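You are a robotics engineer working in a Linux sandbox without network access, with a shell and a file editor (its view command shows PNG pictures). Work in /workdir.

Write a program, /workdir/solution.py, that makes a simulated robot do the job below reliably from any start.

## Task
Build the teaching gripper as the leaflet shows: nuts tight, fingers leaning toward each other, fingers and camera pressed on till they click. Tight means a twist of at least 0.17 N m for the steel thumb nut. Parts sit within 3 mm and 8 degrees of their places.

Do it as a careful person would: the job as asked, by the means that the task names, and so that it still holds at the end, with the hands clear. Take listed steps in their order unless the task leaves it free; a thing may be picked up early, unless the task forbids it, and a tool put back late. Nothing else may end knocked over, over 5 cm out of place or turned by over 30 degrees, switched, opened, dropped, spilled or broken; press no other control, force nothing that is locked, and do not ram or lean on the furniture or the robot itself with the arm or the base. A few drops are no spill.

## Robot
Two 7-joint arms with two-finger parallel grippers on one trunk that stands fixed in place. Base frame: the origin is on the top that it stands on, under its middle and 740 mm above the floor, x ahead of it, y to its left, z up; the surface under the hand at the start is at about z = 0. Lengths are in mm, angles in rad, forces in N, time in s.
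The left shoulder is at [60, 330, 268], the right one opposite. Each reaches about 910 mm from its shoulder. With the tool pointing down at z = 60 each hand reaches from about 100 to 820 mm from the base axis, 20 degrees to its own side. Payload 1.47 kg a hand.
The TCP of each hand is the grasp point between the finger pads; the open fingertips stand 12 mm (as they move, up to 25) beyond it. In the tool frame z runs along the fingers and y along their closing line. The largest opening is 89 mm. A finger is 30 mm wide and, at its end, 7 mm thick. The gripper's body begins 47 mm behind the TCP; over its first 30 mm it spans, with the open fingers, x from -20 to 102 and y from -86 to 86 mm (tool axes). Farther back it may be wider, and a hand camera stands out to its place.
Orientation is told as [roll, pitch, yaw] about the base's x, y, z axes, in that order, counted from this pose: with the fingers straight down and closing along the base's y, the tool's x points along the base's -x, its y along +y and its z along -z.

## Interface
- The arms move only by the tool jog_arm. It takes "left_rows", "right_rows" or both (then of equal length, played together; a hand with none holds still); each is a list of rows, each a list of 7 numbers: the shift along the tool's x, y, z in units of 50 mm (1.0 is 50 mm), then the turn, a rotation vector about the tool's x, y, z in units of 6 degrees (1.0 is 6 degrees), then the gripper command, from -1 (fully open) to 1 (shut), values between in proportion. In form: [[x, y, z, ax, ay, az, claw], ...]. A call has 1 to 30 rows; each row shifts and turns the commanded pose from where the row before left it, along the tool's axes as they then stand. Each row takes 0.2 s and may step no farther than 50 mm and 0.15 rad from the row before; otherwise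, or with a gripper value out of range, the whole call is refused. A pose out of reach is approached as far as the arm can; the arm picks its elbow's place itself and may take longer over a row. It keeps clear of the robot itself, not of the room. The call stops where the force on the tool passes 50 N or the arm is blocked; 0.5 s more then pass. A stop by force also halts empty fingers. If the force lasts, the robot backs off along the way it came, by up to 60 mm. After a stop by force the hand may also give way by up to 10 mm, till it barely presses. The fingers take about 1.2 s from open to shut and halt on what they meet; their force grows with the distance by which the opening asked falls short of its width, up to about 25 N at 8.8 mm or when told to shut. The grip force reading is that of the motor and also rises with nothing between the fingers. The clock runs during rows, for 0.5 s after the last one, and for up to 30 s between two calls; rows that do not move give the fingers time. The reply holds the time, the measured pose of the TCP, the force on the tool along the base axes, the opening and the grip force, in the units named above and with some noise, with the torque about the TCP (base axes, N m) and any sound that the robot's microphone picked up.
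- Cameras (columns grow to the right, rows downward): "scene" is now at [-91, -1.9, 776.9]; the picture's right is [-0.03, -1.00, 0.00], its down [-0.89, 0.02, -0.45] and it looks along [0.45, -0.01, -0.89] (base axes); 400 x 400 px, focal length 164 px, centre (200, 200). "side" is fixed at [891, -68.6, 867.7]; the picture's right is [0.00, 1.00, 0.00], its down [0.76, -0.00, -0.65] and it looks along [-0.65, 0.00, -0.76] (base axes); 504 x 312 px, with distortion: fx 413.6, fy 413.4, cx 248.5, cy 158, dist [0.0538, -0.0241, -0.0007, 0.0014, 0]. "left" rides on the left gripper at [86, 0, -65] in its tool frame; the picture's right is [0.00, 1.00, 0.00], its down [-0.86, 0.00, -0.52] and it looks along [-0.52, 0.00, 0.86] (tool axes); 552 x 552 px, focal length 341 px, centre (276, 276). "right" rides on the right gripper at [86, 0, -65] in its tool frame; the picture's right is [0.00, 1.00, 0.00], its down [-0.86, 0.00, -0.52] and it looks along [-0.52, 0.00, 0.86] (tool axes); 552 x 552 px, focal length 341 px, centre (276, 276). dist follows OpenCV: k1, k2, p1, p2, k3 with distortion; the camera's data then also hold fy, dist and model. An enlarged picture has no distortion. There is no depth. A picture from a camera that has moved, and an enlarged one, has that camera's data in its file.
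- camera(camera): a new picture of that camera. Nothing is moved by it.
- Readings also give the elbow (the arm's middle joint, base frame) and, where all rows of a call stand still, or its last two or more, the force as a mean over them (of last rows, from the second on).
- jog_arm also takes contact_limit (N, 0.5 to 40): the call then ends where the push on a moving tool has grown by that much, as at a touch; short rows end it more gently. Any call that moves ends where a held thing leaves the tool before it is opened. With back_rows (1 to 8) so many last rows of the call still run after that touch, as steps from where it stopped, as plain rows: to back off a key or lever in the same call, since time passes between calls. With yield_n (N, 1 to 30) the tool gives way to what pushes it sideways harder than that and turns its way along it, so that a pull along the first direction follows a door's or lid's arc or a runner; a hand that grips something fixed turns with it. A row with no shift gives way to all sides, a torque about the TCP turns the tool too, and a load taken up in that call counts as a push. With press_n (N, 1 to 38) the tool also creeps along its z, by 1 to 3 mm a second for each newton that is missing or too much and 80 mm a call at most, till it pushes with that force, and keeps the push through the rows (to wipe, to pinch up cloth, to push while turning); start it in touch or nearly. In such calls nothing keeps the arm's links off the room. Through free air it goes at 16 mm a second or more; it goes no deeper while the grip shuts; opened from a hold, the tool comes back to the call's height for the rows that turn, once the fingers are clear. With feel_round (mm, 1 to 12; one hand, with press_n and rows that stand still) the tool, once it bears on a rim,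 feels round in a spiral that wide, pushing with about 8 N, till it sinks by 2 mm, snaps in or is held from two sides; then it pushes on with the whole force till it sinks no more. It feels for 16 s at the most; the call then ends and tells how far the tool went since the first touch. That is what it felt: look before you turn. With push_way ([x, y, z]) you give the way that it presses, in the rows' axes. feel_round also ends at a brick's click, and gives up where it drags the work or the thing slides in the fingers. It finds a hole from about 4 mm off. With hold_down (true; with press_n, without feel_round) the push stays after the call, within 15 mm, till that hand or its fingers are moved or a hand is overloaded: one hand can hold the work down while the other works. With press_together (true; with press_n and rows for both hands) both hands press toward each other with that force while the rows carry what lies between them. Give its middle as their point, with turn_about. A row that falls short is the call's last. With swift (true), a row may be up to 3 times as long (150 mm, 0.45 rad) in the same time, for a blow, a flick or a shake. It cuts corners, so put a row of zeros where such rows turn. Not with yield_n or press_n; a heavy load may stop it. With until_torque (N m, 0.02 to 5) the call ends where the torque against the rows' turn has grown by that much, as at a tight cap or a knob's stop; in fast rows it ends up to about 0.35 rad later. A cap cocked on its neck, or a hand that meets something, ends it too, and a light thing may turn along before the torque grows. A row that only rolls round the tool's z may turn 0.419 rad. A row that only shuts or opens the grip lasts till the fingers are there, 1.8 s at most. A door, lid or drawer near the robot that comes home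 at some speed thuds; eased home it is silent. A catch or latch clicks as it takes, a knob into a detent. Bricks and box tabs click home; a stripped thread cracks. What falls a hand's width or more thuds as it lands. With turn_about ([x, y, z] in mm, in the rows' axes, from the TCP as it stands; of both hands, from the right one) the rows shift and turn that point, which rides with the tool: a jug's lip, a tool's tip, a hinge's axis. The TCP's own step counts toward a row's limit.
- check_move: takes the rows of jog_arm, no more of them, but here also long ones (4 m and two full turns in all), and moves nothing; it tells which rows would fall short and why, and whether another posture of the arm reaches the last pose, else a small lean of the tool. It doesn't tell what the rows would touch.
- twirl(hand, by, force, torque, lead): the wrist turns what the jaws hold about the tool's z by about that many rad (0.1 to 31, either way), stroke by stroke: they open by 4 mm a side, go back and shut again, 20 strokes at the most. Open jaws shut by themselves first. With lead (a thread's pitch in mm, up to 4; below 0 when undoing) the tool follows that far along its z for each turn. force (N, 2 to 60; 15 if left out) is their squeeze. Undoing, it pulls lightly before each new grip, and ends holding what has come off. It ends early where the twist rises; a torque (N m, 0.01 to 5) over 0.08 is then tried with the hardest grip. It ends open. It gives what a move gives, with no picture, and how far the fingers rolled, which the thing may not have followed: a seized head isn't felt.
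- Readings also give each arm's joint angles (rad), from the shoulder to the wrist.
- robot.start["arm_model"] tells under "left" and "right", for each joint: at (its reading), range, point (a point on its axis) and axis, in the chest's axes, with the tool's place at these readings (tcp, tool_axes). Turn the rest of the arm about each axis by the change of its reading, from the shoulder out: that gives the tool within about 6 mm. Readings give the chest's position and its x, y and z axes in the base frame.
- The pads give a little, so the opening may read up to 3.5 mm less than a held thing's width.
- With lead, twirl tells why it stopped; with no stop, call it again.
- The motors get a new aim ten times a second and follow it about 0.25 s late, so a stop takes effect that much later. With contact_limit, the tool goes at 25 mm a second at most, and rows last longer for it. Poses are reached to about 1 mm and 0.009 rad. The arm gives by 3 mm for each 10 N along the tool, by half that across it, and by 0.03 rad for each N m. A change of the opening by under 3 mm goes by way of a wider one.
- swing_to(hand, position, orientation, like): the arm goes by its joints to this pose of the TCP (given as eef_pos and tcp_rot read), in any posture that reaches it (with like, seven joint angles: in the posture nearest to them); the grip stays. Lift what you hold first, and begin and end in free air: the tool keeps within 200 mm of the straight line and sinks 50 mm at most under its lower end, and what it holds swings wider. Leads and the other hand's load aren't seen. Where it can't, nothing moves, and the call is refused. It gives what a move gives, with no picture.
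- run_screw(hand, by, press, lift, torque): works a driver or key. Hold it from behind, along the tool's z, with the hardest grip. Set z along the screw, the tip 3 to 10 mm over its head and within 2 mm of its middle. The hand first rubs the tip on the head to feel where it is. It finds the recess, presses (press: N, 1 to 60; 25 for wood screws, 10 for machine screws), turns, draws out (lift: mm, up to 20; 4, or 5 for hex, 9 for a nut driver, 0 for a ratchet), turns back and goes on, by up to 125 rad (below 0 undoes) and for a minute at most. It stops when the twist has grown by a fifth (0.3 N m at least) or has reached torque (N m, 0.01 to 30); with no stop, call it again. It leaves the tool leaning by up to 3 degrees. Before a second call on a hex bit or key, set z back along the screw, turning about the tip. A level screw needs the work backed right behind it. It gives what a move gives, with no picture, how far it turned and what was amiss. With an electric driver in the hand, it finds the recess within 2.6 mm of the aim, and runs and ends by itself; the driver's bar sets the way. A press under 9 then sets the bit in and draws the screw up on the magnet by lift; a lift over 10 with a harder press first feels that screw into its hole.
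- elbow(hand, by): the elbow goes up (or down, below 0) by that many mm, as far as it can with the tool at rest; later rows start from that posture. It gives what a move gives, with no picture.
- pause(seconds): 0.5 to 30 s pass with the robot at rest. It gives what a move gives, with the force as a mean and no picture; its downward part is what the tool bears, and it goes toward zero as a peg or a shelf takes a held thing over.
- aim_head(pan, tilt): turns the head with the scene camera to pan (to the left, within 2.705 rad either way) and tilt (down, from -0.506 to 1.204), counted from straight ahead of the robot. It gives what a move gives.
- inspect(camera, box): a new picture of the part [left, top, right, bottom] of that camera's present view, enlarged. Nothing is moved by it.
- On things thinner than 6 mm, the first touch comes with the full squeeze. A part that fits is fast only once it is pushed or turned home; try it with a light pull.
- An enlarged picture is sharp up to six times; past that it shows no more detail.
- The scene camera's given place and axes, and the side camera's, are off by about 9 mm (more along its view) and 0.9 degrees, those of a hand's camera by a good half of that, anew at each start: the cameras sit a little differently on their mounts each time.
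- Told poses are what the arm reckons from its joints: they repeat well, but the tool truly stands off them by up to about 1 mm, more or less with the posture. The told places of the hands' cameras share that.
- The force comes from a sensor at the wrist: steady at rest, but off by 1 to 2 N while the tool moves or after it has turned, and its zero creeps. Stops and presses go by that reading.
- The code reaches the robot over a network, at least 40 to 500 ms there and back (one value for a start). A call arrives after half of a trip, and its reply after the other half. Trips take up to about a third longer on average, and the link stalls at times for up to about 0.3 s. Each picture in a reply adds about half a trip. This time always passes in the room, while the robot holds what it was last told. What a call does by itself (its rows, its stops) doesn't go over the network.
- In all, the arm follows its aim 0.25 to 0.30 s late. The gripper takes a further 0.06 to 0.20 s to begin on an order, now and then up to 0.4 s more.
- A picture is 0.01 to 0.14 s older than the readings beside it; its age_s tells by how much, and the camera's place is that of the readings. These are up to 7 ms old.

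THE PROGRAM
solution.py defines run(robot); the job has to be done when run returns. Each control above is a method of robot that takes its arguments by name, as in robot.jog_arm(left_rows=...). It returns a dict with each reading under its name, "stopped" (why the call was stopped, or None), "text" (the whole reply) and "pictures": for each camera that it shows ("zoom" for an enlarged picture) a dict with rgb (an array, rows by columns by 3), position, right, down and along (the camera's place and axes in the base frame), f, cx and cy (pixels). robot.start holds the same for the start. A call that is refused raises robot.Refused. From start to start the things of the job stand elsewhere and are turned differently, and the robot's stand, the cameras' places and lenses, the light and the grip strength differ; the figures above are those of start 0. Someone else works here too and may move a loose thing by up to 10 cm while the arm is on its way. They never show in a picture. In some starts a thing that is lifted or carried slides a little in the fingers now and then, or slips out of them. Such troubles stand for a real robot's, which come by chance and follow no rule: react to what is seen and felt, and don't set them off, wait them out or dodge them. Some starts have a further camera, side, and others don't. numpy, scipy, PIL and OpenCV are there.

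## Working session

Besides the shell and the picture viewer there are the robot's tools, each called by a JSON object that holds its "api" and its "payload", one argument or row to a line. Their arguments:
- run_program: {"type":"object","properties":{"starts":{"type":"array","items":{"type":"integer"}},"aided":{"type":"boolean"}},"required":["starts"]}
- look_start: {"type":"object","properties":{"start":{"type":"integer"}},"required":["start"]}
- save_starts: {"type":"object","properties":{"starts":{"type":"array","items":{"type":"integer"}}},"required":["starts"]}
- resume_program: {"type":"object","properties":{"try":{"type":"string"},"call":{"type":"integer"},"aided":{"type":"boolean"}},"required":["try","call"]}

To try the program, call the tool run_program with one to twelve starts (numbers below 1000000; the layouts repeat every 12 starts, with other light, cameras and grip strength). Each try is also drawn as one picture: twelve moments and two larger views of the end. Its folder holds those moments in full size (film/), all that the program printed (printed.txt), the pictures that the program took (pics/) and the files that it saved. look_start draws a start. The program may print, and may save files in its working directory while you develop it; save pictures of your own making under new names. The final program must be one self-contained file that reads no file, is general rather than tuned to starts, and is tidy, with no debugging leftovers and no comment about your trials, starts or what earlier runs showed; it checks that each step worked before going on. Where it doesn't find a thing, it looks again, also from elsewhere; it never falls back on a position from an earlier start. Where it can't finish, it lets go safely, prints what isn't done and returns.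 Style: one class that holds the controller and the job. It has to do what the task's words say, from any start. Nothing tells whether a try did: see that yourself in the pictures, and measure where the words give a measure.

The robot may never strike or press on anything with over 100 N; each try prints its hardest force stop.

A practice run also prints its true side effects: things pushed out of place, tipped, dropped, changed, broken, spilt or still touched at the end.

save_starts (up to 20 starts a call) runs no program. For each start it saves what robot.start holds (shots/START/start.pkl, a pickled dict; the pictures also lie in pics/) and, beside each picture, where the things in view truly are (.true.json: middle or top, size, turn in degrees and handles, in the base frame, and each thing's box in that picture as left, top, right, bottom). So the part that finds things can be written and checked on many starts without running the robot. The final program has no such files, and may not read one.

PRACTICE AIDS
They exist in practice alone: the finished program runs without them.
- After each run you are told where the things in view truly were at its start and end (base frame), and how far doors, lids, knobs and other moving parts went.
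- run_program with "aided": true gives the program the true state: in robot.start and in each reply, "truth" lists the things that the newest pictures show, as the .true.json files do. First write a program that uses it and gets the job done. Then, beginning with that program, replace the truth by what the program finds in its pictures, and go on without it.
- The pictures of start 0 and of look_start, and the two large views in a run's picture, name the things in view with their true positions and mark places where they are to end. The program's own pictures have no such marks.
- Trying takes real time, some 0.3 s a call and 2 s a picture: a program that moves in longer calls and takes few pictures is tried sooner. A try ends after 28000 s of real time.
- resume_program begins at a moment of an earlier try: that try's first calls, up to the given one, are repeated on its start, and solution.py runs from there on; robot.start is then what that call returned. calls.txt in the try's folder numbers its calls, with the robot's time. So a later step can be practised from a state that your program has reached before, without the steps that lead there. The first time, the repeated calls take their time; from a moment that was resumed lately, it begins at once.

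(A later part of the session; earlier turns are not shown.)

```bash
cd /workdir; cat dev/p3_vis.py dev/p4_arm.py dev/lib.py dev/mini.py dev/sheet.py
```

```text
# ---------------------------------------------------------------- seeing

View = namedtuple("View", "rgb slopes camera f centre")
Fit = namedtuple("Fit", "pose score seen information")

COLOUR_AXES = np.float32([[0.33, 0.34, 0.33], [0.7, 0.0, -0.7], [-0.5, 1.0, -0.5]])


def make_view(picture, camera):
    """A picture with its colour gradients and the pose of the camera that took it."""
    rgb = np.asarray(picture["rgb"], np.uint8)
    smooth = cv2.GaussianBlur(rgb.astype(np.float32), (0, 0), 0.8) @ COLOUR_AXES.T
    slopes = [cv2.Scharr(smooth, cv2.CV_32F, i, 1 - i) / 32 for i in (1, 0)]
    return View(rgb, slopes, camera, picture["f"], np.array([picture["cx"], picture["cy"]]) - 0.5)


def project(view, points):
    local = apply(inverse(view.camera), points)
    return view.centre + view.f * local[..., :2] / np.maximum(local[..., 2:], 1.0)


def on_level(view, pixels, z):
    """Where the rays through these pixels meet the level plane at height z."""
    flat = (np.asarray(pixels, float) - view.centre) / view.f
    rays = np.concatenate([flat, np.ones(flat.shape[:-1] + (1,))], -1) @ view.camera[:3, :3].T
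    return view.camera[:3, 3] + rays * (z - view.camera[2, 3]) / np.minimum(rays[..., 2:], -1e-3)


def sample(image, pixels):
    grid = pixels.reshape(len(pixels), -1, 2).astype(np.float32)
    values = cv2.remap(image, grid, None, cv2.INTER_LINEAR, borderMode=cv2.BORDER_CONSTANT)
    return values.reshape(pixels.shape[:-1] + image.shape[2:])


def hidden(points, eye, bodies, margin):
    """Which points lie behind one of the bodies (shape, pose), grown by the margin."""
    out = np.zeros(len(points), bool)
    for shape, T in bodies:
        back = inverse(T)
        local, source = apply(back, points), apply(back, eye)
        middle = (shape.corners.min(0) + shape.corners.max(0)) / 2
        reach = np.linalg.norm(shape.corners - middle, axis=1).max() + 3
        near = np.flatnonzero(np.linalg.norm(np.cross(unit(local - source), middle - source), axis=1) < reach)
        for sides in shape.planes if len(near) else ():
            a = local[near] @ sides[:, :3].T + sides[:, 3] - margin
            b = sides[:, :3] @ source + sides[:, 3] - margin
            t = a / np.where(np.abs(a - b) < 1e-9, 1e-9, a - b)
            enter = np.where(a > 0, np.where(b > 0, 2.0, t), 0.0).max(1)
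            out[near] |= enter < np.where((a <= 0) & (b > 0), t, 1.0).min(1)
    return out


def visible_edges(shape, T, view, others=()):
    """The edge points of a posed shape that show in a view, in the shape's own frame.

    Also gives their tangents, which of them lie on an outline, and the share that nothing else hides.
    """
    eye = view.camera[:3, 3]
    rays = unit(apply(inverse(T), eye) - shape.points)
    facing = np.einsum("nij,nj->ni", shape.faces, rays) > 0
    rim = facing[:, 0] ^ facing[:, 1]
    keep = rim | (facing.all(1) & shape.sharp)
    outward = unit(shape.faces[keep].sum(1))
    across = unit(np.cross(shape.tangents[keep], rays[keep]))
    across *= np.sign((across * outward).sum(1, keepdims=True))
    rim, tangents = rim[keep], shape.tangents[keep]
    points = shape.points[keep] + shape.radii[keep, None] * np.where(rim[:, None], across, outward)
    world = apply(T, points)
    own = ~hidden(world, eye, [(shape, T)], -0.1 - 0.45 * shape.radii.max())
    pixels = project(view, world)
    keep = own & (pixels > 3).all(1) & (pixels < np.array(view.rgb.shape[1::-1]) - 4).all(1)
    keep[keep] = ~hidden(world[keep], eye, others, 0.6)
    return points[keep], tangents[keep], rim[keep], keep.sum() / max(1, own.sum())


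def edge_lines(view, T, points, tangents):
    """Pixels and unit normals of posed edge points."""
    pixels = project(view, apply(T, points))
    along = unit(project(view, apply(T, points + 0.1 * tangents)) - pixels)
    return pixels, along[:, ::-1] * [1, -1]


def nearest_edges(view, pixels, normals, reach):
    """Offsets along the normals to the likeliest edges in the picture, and how clear those are (0 to 1)."""
    steps = np.linspace(-1, 1, 41) * (2 * reach + 2)
    grid = pixels[:, None] + normals[:, None] * steps[None, :, None]
    gx, gy = (sample(slope, grid) for slope in view.slopes)
    nx, ny = normals[:, 0, None, None], normals[:, 1, None, None]
    across = np.linalg.norm(gx * nx + gy * ny, axis=2)
    strength = np.maximum(across - np.linalg.norm(gx * ny - gy * nx, axis=2), 0)
    left, middle, right = across[:, :-2], across[:, 1:-1], across[:, 2:]
    merit = np.sqrt(strength[:, 1:-1]) * ((middle > left) & (middle >= right))
    best = (merit * np.exp(-0.5 * (steps[1:-1] / reach) ** 2)).argmax(1)
    at = np.arange(len(pixels)), best
    bend = np.maximum(2 * middle[at] - left[at] - right[at], 1e-6)
    offsets = steps[best + 1] + np.clip((right[at] - left[at]) / bend, -1, 1) * (steps[1] - steps[0]) / 2
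    return offsets, merit[at] ** 4 / (merit[at] ** 4 + 2.5 ** 2)


def fit_pose(shape, T, views, spread, reach, others=(), expected=None):
    """Refines a pose so that the shape's edges lie on the pictures' edges.

    spread is how far each of the six pose values may be off the expected pose;
    reach is how far (mm) an edge is sought at first.
    """
    expected = T if expected is None else expected
    prior = np.diag(1 / np.asarray(spread, float) ** 2)
    scales = [v.f / max(apply(inverse(v.camera), T[:3, 3])[2], 60.0) for v in views]
    finest = [max(1.0, 0.2 * scale) for scale in scales]
    rounds = 4 + int(max(0.0, np.log(reach * scales[0] / finest[0]) / np.log(1.35)))
    for turn in range(rounds):
        if turn % 3 == 0:
            edges = [visible_edges(shape, T, view, others) for view in views]
        slopes, offsets, weights, widths, rims = [], [], [], [], []
        for view, scale, fine, (points, tangents, rim, _) in zip(views, scales, finest, edges):
            if len(points) < 8:
                continue
            width = max(fine, reach * scale / 1.35 ** turn)
            pixels, normals = edge_lines(view, T, points, tangents)
            offset, clear = nearest_edges(view, pixels, normals, width)
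            world = apply(T, points)
            local = apply(inverse(view.camera), world)
            slope = np.c_[normals, -(normals * local[:, :2]).sum(1) / local[:, 2]] * view.f / local[:, 2:]
            slope = slope @ view.camera[:3, :3].T
            slopes.append(np.c_[slope, np.cross(world - T[:3, 3], slope)])
            offsets.append(offset)
            weights.append(clear)
            widths.append(np.full(len(points), width))
            rims.append(np.where(rim, 1.0, 0.4))
        if not slopes:
            return Fit(T, 0.0, 0.0, np.zeros((6, 6)))
        J, offset, clear, width, worth = map(np.concatenate, (slopes, offsets, weights, widths, rims))
        step = np.zeros(6)
        for _ in range(4):
            agree = 1 / (1 + ((offset - J @ step) / width) ** 2) ** 2
            weight = clear * worth * agree / width ** 2 * min(1.0, 150 / len(J))
            information = J.T @ (J * weight[:, None])
            step = np.linalg.solve(information + prior, J.T @ (weight * offset) - prior @ difference(T, expected))
        T = nudged(T, step)
    close = np.exp(-0.5 * ((offset - J @ step) / (1.2 * width)) ** 2)
    return Fit(T, (clear * worth * close).sum() / worth.sum(), np.mean([e[3] for e in edges]), information)


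# ---------------------------------------------------------------- the arms' kinematics

Arm = namedtuple("Arm", "axes points tool limits")


def joint_motions(axes, points, angles):
    """For rows of joint angles, the rigid motion of each link: an array of rows x joints x 4 x 4."""
    angles = np.atleast_2d(angles)
    motion, out = np.tile(np.eye(4), (len(angles), 1, 1)), []
    for axis, point, angle in zip(axes, points, angles.T):
        turn = np.tile(np.eye(4), (len(angles), 1, 1))
        turn[:, :3, :3] = Rotation.from_rotvec(angle[:, None] * axis).as_matrix()
        turn[:, :3, 3] = point - turn[:, :3, :3] @ point
        motion = motion @ turn
        out.append(motion)
    return np.stack(out, 1)


def make_arm(model, chest):
    """The arm with all joints at zero, in the base frame."""
    axes, points = unit(np.array(model["axis"])) @ chest[:3, :3].T, apply(chest, model["point"])
    tool = pose(*model["tcp"])
    tool[:3, :3] = Rotation.from_matrix(np.array(model["tool_axes"]).T).as_matrix()
    back = joint_motions(axes, points, -np.array(model["at"]))[0]
    return Arm(np.einsum("nij,nj->ni", back[:, :3, :3], axes), np.array([apply(*both) for both in zip(back, points)]),
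               back[6] @ chest @ tool, np.array(model["range"]))


def angle_about(axis, a, b):
    return np.arctan2((np.cross(a, b) * axis).sum(-1), (a * b).sum(-1))


def postures(arm, tool, margin=0.1):
    """All joint angles, in steps of the last joint, that put the tool at this pose."""
    def frames(first, second):
        third = unit(np.cross(first, second))
        return np.stack([first, np.cross(third, first), third], -1)

    shoulder, wrist = arm.points[0], np.r_[arm.points[4], 1]
    q = np.zeros((2 * 119, 7))
    q[:, 6] = np.tile(np.linspace(*(arm.limits[6] + [margin, -margin]), 119), 2)
    last = tool @ inverse(arm.tool) @ joint_motions(arm.axes[6:], arm.points[6:], -q[:, 6:])[:, 0]
    span, hinge = (last @ wrist)[:, :3] - shoulder, last[:, :3, :3] @ arm.axes[5]
    bends = np.linspace(3.3, 0.42, 200)
    spans = (joint_motions(arm.axes[3:4], arm.points[3:4], bends[:, None])[:, 0] @ wrist)[:, :3] - shoulder
    q[:, 3] = np.interp(np.linalg.norm(span, axis=1), np.linalg.norm(spans, axis=1), bends)
    bent = joint_motions(arm.axes[3:4], arm.points[3:4], q[:, 3:4])[:, 0]
    span0, forearm0, span = unit((bent @ wrist)[:, :3] - shoulder), bent[:, :3, :3] @ arm.axes[4], unit(span)
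    aside = unit(np.cross(hinge, span))
    ahead = np.cross(aside, hinge)
    cosine = (forearm0 * span0).sum(1) / (ahead * span).sum(1)
    sine = np.sqrt(np.maximum(1 - cosine ** 2, 0)) * np.repeat([1, -1], 119)
    forearm = ahead * cosine[:, None] + aside * sine[:, None]
    upper = frames(span, forearm) @ frames(span0, forearm0).transpose(0, 2, 1)
    valid = (np.abs(cosine) < 1) & (q[:, 3] > 0.55)
    out = []
    for side in (1, -1):
        second = side * unit(np.cross(arm.axes[0], upper @ arm.axes[2]))
        q[:, 0] = angle_about(arm.axes[0], arm.axes[1], second)
        q[:, 1] = angle_about(second, arm.axes[2], upper @ arm.axes[2])
        q[:, 2] = angle_about(upper @ arm.axes[2], second, upper @ arm.axes[1])
        q[:, 4] = angle_about(forearm, upper @ arm.axes[5], hinge)
        q[:, 5] = angle_about(hinge, forearm * np.sign(arm.axes[4] @ arm.axes[6]), last[:, :3, :3] @ arm.axes[6])
        within = ((q >= arm.limits[:, 0] + margin - 1e-9) & (q <= arm.limits[:, 1] - margin + 1e-9)).all(1)
        out.append(q[valid & within])
    return np.vstack(out)


import glob,pickle,sys,os
os.environ["OMP_NUM_THREADS"]="1"; os.environ["OPENBLAS_NUM_THREADS"]="1"
for _f in sorted(glob.glob('/workdir/dev/p[0-9]_*.py')): exec(compile(open(_f).read(),_f,'exec'))
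sys.path.insert(0,'/workdir/dev')
from sheet import sheet
np.set_printoptions(precision=3,suppress=True,linewidth=200)
NOM=np.eye(4); NOM[:3,:3]=np.array([[0,1,0],[-.8557,0,-.5175],[-.5175,0,.8557]]).T; NOM[:3,:3]=Rotation.from_matrix(NOM[:3,:3]).as_matrix(); NOM[:3,3]=86,0,-65
def load(g): return [pickle.load(open(f,'rb')) for f in sorted(glob.glob('/workdir/runs/'+g))]
def toolT(d,key='tool'):
    T=np.eye(4); T[:3,3],T[:3,:3]=d[key]; return T
def camT(d):
    T=np.eye(4); T[:3,3]=d['position']; T[:3,:3]=Rotation.from_matrix(np.c_[d['right'],d['down'],d['along']]).as_matrix(); return T
def draw(view,items,others=(),k=1):
    im=cv2.resize(view.rgb,None,fx=k,fy=k,interpolation=cv2.INTER_CUBIC)
    for sh,T in items:
        p,t,rim,_=visible_edges(sh,T,view,others)
        for (u,v),r in zip((project(view,apply(T,p))+.5)*k-.5,rim):
            cv2.circle(im,(int(round(u)),int(round(v))),1 if k>1 or view.f>700 else 0,(0,255,0) if r else (255,0,255),-1)
    return im
def tri(views,pix):
    A=np.zeros((3,3)); b=np.zeros(3)
    for v,p in zip(views,pix):
        d=unit(v.camera[:3,:3]@np.r_[(np.array(p)-v.centre)/v.f,1]); M=np.eye(3)-np.outer(d,d); A+=M; b+=M@v.camera[:3,3]
    X=np.linalg.solve(A,b); return X
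def show(T): return np.r_[T[:3,3],Rotation.from_matrix(T[:3,:3]).as_euler('xyz')/DEG].round(2)
import numpy as np, pickle, time
from scipy.spatial.transform import Rotation as Ro
np.set_printoptions(precision=3,suppress=True,linewidth=200)
R0=np.diag([-1.,1,-1])
def Rz(a): return Ro.from_rotvec([0,0,a]).as_matrix()
def Ry(a): return Ro.from_rotvec([0,a,0]).as_matrix()
def Rx(a): return Ro.from_rotvec([a,0,0]).as_matrix()
def ori(yaw=0,pitch=0,roll=0): return Rz(np.radians(yaw))@Ry(np.radians(pitch))@Rx(np.radians(roll))@R0
CAMP=np.array([86.,0,-65]); CAMR=np.array([[0,1,0],[-.8557,0,-.5175],[-.5175,0,.8557]]).T
class C:
    def __init__(s,robot):
        s.r=robot; s.last=robot.start; s.claw={'left':-1,'right':-1}; s.n=0; s.log=[]; s.cmd={h:s.pose(h) for h in ('left','right')}
    def pose(s,h):
        return np.array(s.last[h+'_eef_pos']), Ro.from_euler('xyz',s.last[h+'_tcp_rot']).as_matrix()@R0
    def rows(s,h,way,step=40,turn=.14):
        p,R=s.cmd[h]; out=[]
        for q,Q in way:
            q=np.array(q,float)
            rv=Ro.from_matrix(R.T@Q).as_rotvec()
            n=int(max(1,np.ceil(np.linalg.norm(q-p)/step),np.ceil(np.linalg.norm(rv)/turn)))
            dR=Ro.from_rotvec(rv/n).as_matrix()
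            for i in range(n):
                out.append([*(R.T@(q-p)/n/50),*(np.degrees(rv/n)/6),s.claw[h]]); R=R@dR
            p=q
        return [[float(x) for x in r] for r in out]
    def jog(s,h,rows,**k):
        for i in range(0,len(rows),30):
            t=time.time(); t0=s.last['time']
            s.last=s.r.jog_arm(**{h+'_rows':rows[i:i+30]},**k)
            if s.last['stopped']: print('STOP',s.last['stopped']); break
        return s.last
    def go(s,h,p,R,step=40,**k):
        t=time.time(); t0=s.last['time']
        s.jog(h,s.rows(h,[(p,R)],step)+([] if k else [[0,0,0,0,0,0,s.claw[h]]]*2),**k)
        s.cmd[h]=s.pose(h) if s.last['stopped'] else (np.array(p,float),R)
        q,Q=s.pose(h)
        print('go',h,np.array(p),'err',q-p,np.degrees(Ro.from_matrix(Q@R.T).as_rotvec()),'F',s.last[h+'_wrist_force'],'J',s.last[h+'_joint angles'],'real %.1f sim %.1f'%(time.time()-t,s.last['time']-t0))
        return s.last
    def shot(s,h,name,target=None,size=None):
        t=time.time()
        if target is None:
            r=s.r.camera(camera=h); pic=r['pictures'][h]
        else:
            p,R=s.pose(h); c=(R@CAMR).T@(np.array(target)-p-R@CAMP)
            u,v=276+341*c[:2]/c[2]; w=max(46,341*size/2/c[2])
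            u=np.clip(u,w,552-w); v=np.clip(v,w,552-w)
            r=s.r.inspect(camera=h,box=[int(u-w),int(v-w),int(u-w)+int(2*w),int(v-w)+int(2*w)]); pic=r['pictures']['zoom']
        d=dict(pic); d['hand']=h; d['tool']=s.pose(h); d['name']=name; d['cmd']=s.cmd[h]; d['joints']=s.last[h+'_joint angles']; d['opening']=s.last[h+'_opening']; d['truth']=r.get('truth')
        p,R=s.pose(h)
        print('shot',name,R.T@(pic['position']-p),R.T@pic['along'],'real %.1f'%(time.time()-t))
        pickle.dump(d,open(f'shot_{s.n:03d}_{name}.pkl','wb')); s.n+=1
        return d
    def view(s,h,target,dist,yaw,pitch,roll=0,off=10):
        R=ori(yaw,pitch,roll); a=np.radians(off)
        d=R@CAMR@np.array([0,-np.sin(a),np.cos(a)])
        return np.array(target)-d*dist-R@CAMP,R
import sys,glob,pickle,numpy as np,cv2
def sheet(ims,out,cols=3,size=None):
    if size: ims=[cv2.resize(i,(size,size),interpolation=cv2.INTER_AREA) for i in ims]
    h=max(i.shape[0] for i in ims); w=max(i.shape[1] for i in ims)
    W=np.zeros((h*((len(ims)+cols-1)//cols),w*cols,3),np.uint8)
    for k,i in enumerate(ims): W[k//cols*h:k//cols*h+i.shape[0],k%cols*w:k%cols*w+i.shape[1]]=i
    cv2.imwrite(out,W[:,:,::-1])
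if __name__=='__main__':
    fs=[f for g in sys.argv[3:] for f in sorted(glob.glob(g))]
    sheet([pickle.load(open(f,'rb'))['rgb'] if f.endswith('pkl') else cv2.imread(f)[:,:,::-1] for f in fs],sys.argv[1],int(sys.argv[2]))
```

View /workdir/start0/pics/000_side.png

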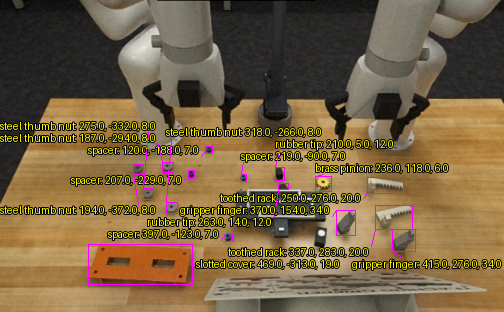

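```bash
cd /workdir; ls pics | head -50; ls shots/0 shots/0/pics; cat shots/0/pics/*scene.true.json | head -60; python dev/sheet.py pics/scenes.png 4 "shots/?/pics/*scene.png" "shots/1?/pics/*scene.png"
```

```text
a.png
b.png
l1.png
l2.png
l3.png
lefts.png
rights.png
sides.png
shots/0:
pics
start.pkl

shots/0/pics:
000_left.json
000_left.png
000_left.true.json
000_right.json
000_right.png
000_right.true.json
000_scene.json
000_scene.png
000_scene.true.json
000_side.json
000_side.png
000_side.true.json
{"time_s": 0.0, "things": [{"name": "brass pinion", "centre": [236.0, 118.0, 6.0], "size": [39.0, 40.0, 12.0], "yaw": -108.0, "tilt": 0, "foot_top_z": [0.0, 12.0], "box": [169, 214, 177, 222]}, {"name": "toothed rack", "centre": [250.0, 276.0, 20.0], "size": [88.0, 42.0, 40.0], "yaw": -101.0, "tilt": 0, "foot_top_z": [0.0, 40.0], "box": [131, 211, 151, 221]}, {"name": "toothed rack", "centre": [337.0, 283.0, 20.0], "size": [88.0, 42.0, 40.0], "yaw": -75.0, "tilt": 0, "foot_top_z": [0.0, 40.0], "box": [134, 192, 152, 206]}, {"name": "spacer", "centre": [219.0, -90.0, 7.0], "size": [16.0, 16.0, 13.0], "yaw": -117.0, "tilt": 0, "foot_top_z": [0.0, 13.0]}, {"name": "spacer", "centre": [120.0, -188.0, 7.0], "size": [16.0, 16.0, 13.0], "yaw": -117.0, "tilt": 0, "foot_top_z": [0.0, 13.0]}, {"name": "spacer", "centre": [397.0, -123.0, 7.0], "size": [16.0, 16.0, 13.0], "yaw": -89.0, "tilt": 0, "foot_top_z": [0.0, 13.0]}, {"name": "spacer", "centre": [207.0, -229.0, 7.0], "size": [16.0, 16.0, 13.0], "yaw": -99.0, "tilt": 0, "foot_top_z": [0.0, 13.0]}, {"name": "slotted cover", "centre": [469.0, -313.0, 19.0], "size": [212.0, 80.0, 5.0], "yaw": -93.0, "tilt": 0, "foot_top_z": [16.0, 21.0], "box": [232, 171, 272, 184]}, {"name": "rubber tip", "centre": [263.0, 14.0, 12.0], "size": [17.0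, 23.0, 24.0], "yaw": -63.0, "tilt": 0, "foot_top_z": [0.0, 24.0]}, {"name": "rubber tip", "centre": [210.0, 5.0, 12.0], "size": [17.0, 23.0, 24.0], "yaw": -77.0, "tilt": 0, "foot_top_z": [0.0, 24.0]}, {"name": "steel thumb nut", "centre": [187.0, -294.0, 8.0], "size": [24.0, 24.0, 16.0], "yaw": -122.0, "tilt": 0, "foot_top_z": [0.0, 16.0]}, {"name": "steel thumb nut", "centre": [194.0, -372.0, 8.0], "size": [24.0, 24.0, 16.0], "yaw": -90.0, "tilt": 0, "foot_top_z": [0.0, 16.0]}, {"name": "steel thumb nut", "centre": [318.0, -266.0, 8.0], "size": [24.0, 24.0, 16.0], "yaw": -79.0, "tilt": 0, "foot_top_z": [0.0, 16.0]}, {"name": "steel thumb nut", "centre": [275.0, -332.0, 8.0], "size": [24.0, 24.0, 16.0], "yaw": -117.0, "tilt": 0, "foot_top_z": [0.0, 16.0]}, {"name": "gripper finger", "centre": [370.0, 154.0, 34.0], "size": [32.0, 22.0, 68.0], "yaw": -64.0, "tilt": 0, "foot_top_z": [0.0, 68.0], "box": [163, 188, 171, 197]}, {"name": "gripper finger", "centre": [415.0, 276.0, 34.0], "size": [32.0, 22.0, 68.0], "yaw": -88.0, "tilt": 0, "foot_top_z": [0.0, 68.0], "box": [140, 181, 149, 190]}]}
```

View /workdir/pics/scenes.png

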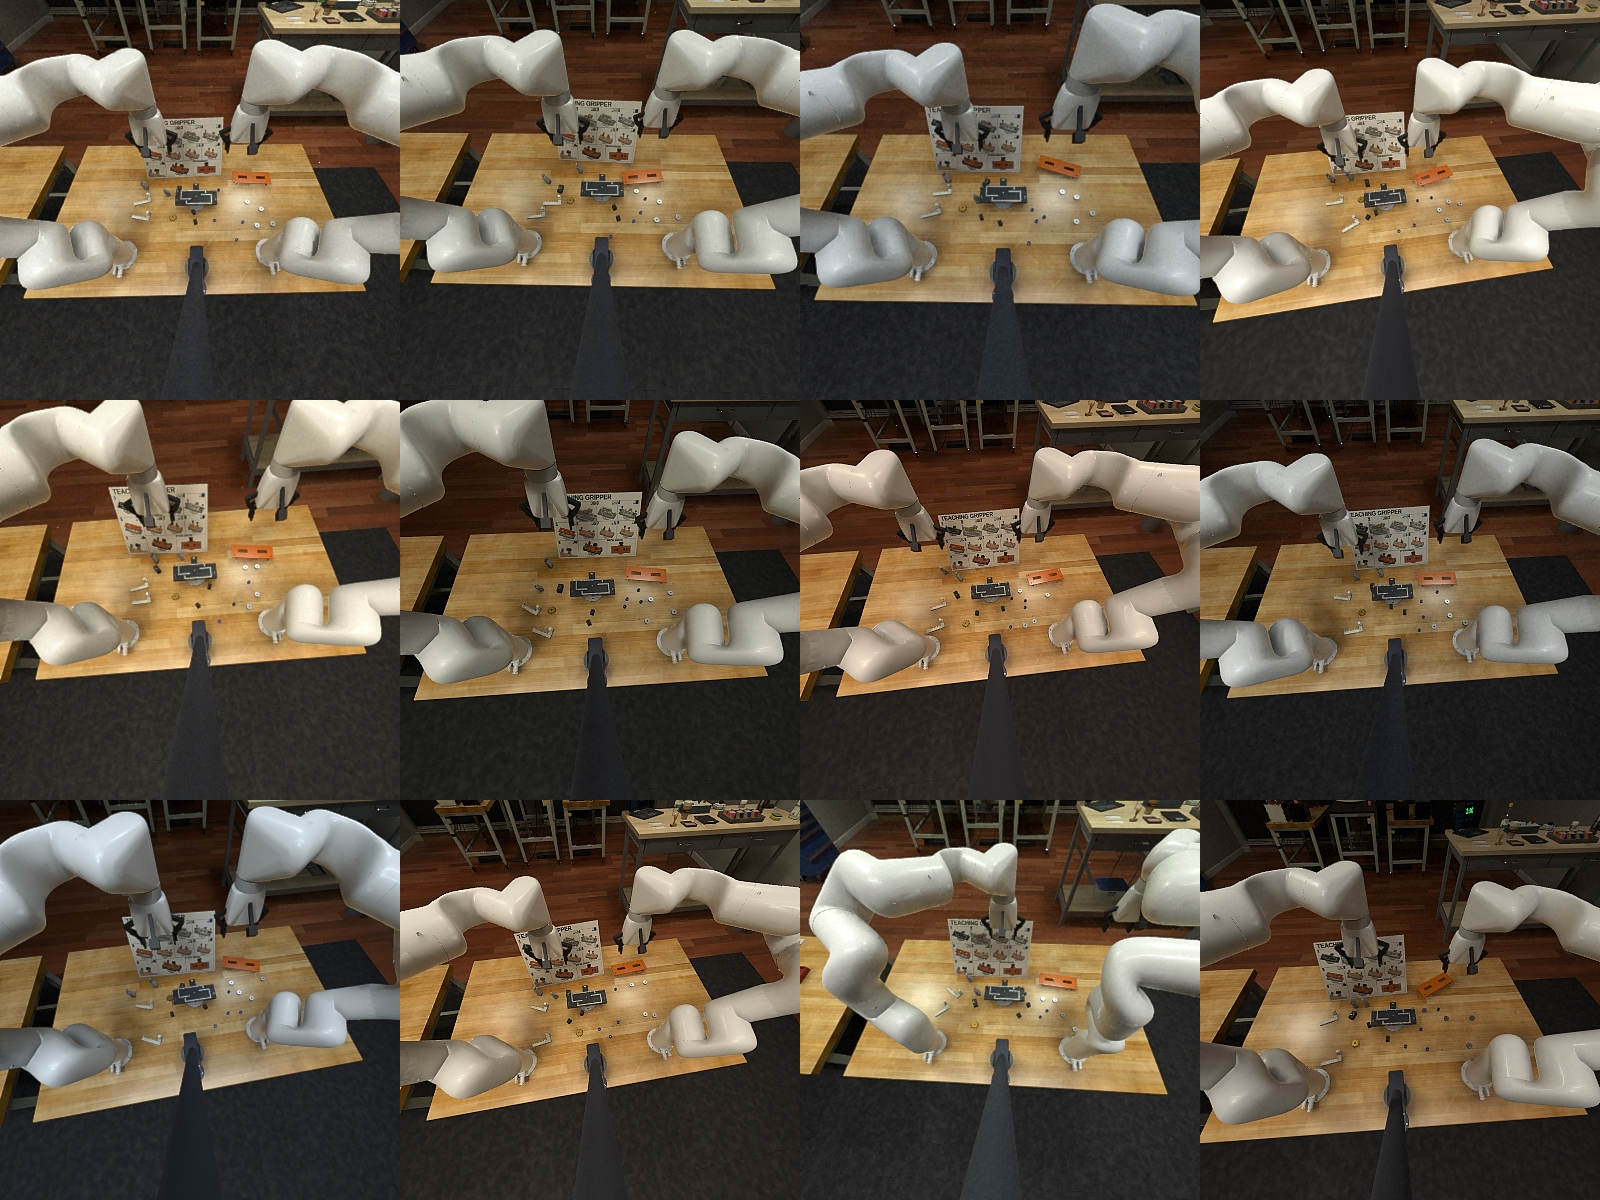

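View /workdir/pics/l1.png

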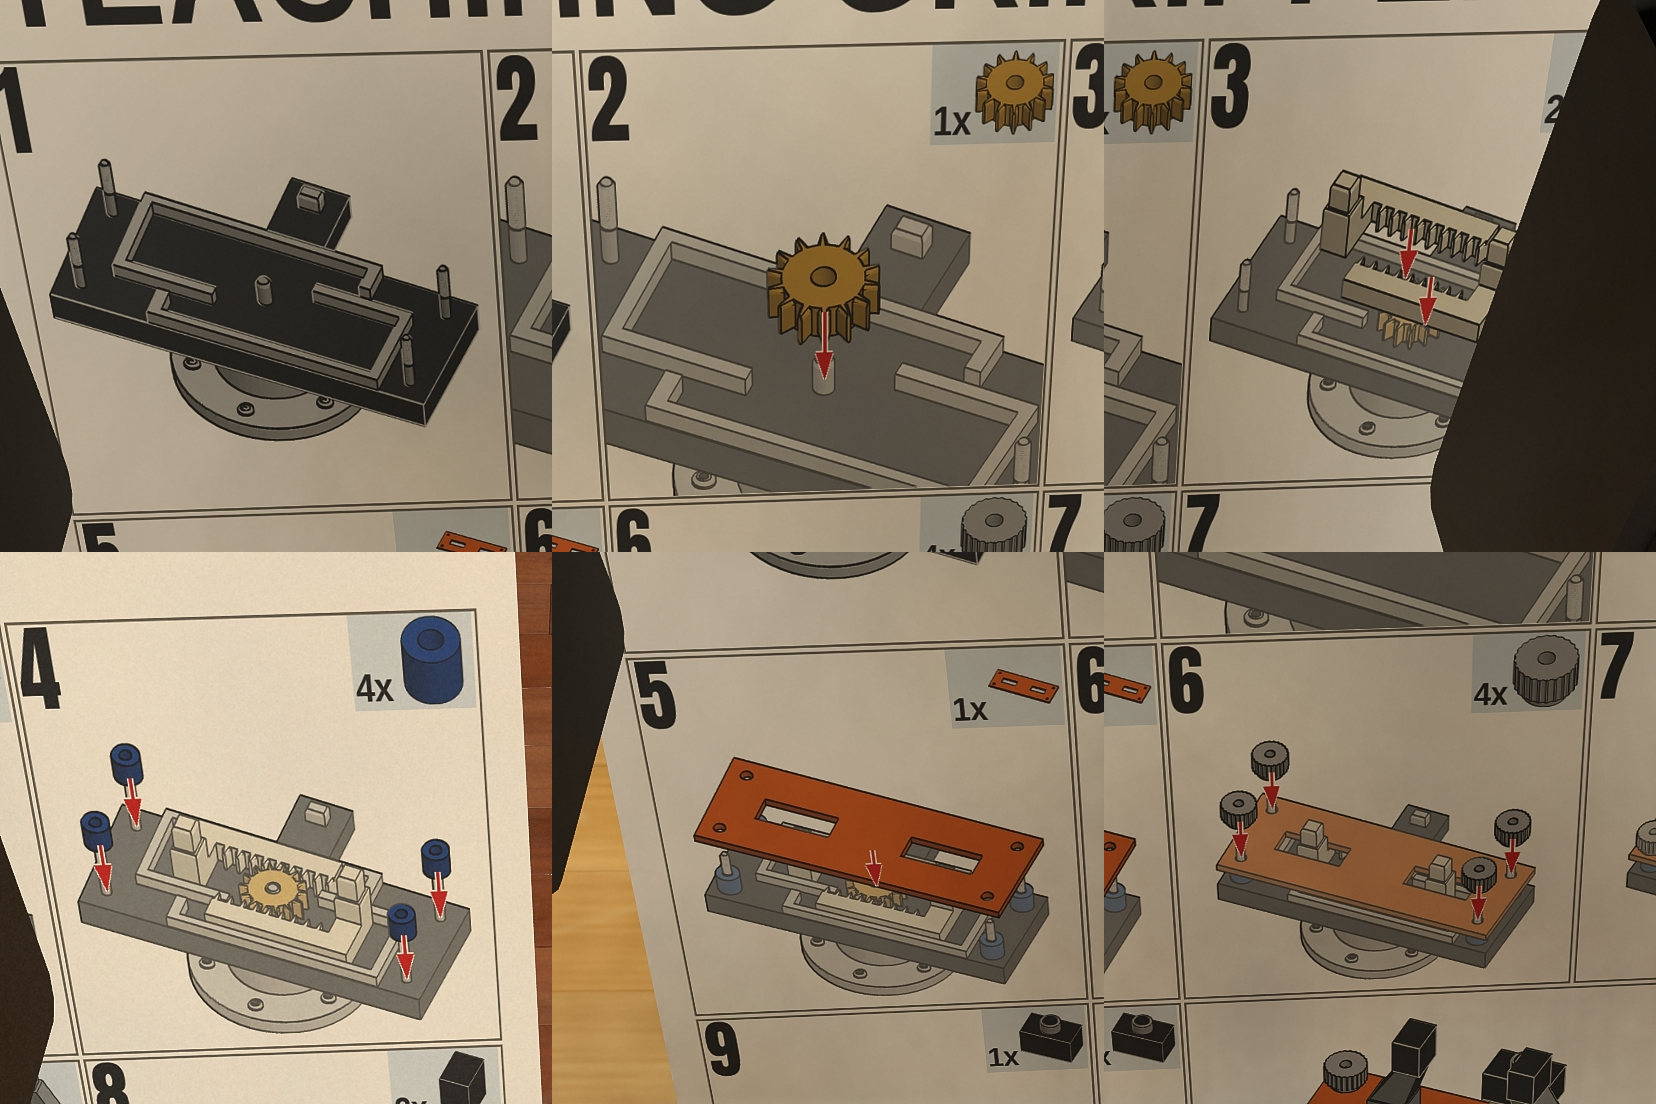

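```bash
cd /workdir; ls runs/005_start0 runs/006_start0; python dev/sheet.py pics/a.png 3 "runs/005_start0/shot_00[0-8]*.pkl"
```

```text
runs/005_start0:
calls.txt
film
film.png
pics
printed.txt
shot_000_base.pkl
shot_001_base.pkl
shot_002_base.pkl
shot_003_base.pkl
shot_004_base.pkl
shot_005_base.pkl
shot_006_base.pkl
shot_007_base.pkl
shot_008_base.pkl
shot_009_base.pkl
shot_010_finger.pkl
shot_011_finger.pkl
shot_012_finger.pkl
shot_013_finger.pkl
shot_014_finger.pkl
shot_015_camera.pkl
shot_016_camera.pkl
shot_017_camera.pkl
shot_018_camera.pkl
shot_019_camera.pkl
shot_020_rack.pkl
shot_021_rack.pkl
shot_022_rack.pkl
shot_023_rack.pkl
shot_024_rack.pkl
shot_025_pinion.pkl
shot_026_pinion.pkl
shot_027_pinion.pkl
shot_028_tip.pkl
shot_029_tip.pkl
shot_030_tip.pkl
shot_031_hand.pkl
shot_032_hand.pkl
shot_033_hand.pkl
shot_034_hand.pkl
shot_035_hand.pkl
shot_036_hand.pkl
shot_037_base.pkl
shot_038_base.pkl
shot_039_base.pkl
shot_040_base.pkl
shot_041_base.pkl
shot_042_base.pkl
shot_043_nut.pkl
shot_044_nut.pkl
shot_045_nut.pkl
shot_046_spacer.pkl
shot_047_spacer.pkl
shot_048_spacer.pkl
solution.py

runs/006_start0:
calls.txt
film
film.png
pics
printed.txt
shot_000_base.pkl
shot_001_base.pkl
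shot_002_base.pkl
shot_003_base.pkl
shot_004_base.pkl
shot_005_base.pkl
shot_006_nut.pkl
shot_007_nut.pkl
shot_008_nut.pkl
shot_009_spacer.pkl
shot_010_spacer.pkl
shot_011_spacer.pkl
shot_012_cover.pkl
shot_013_cover.pkl
shot_014_cover.pkl
shot_015_cover.pkl
shot_016_cover.pkl
shot_017_leafF.pkl
shot_018_leaf.pkl
shot_019_leaf.pkl
shot_020_leaf.pkl
shot_021_hand.pkl
shot_022_hand.pkl
shot_023_hand.pkl
shot_024_hand.pkl
shot_025_hand.pkl
shot_026_hand.pkl
shot_027_hand.pkl
solution.py
```

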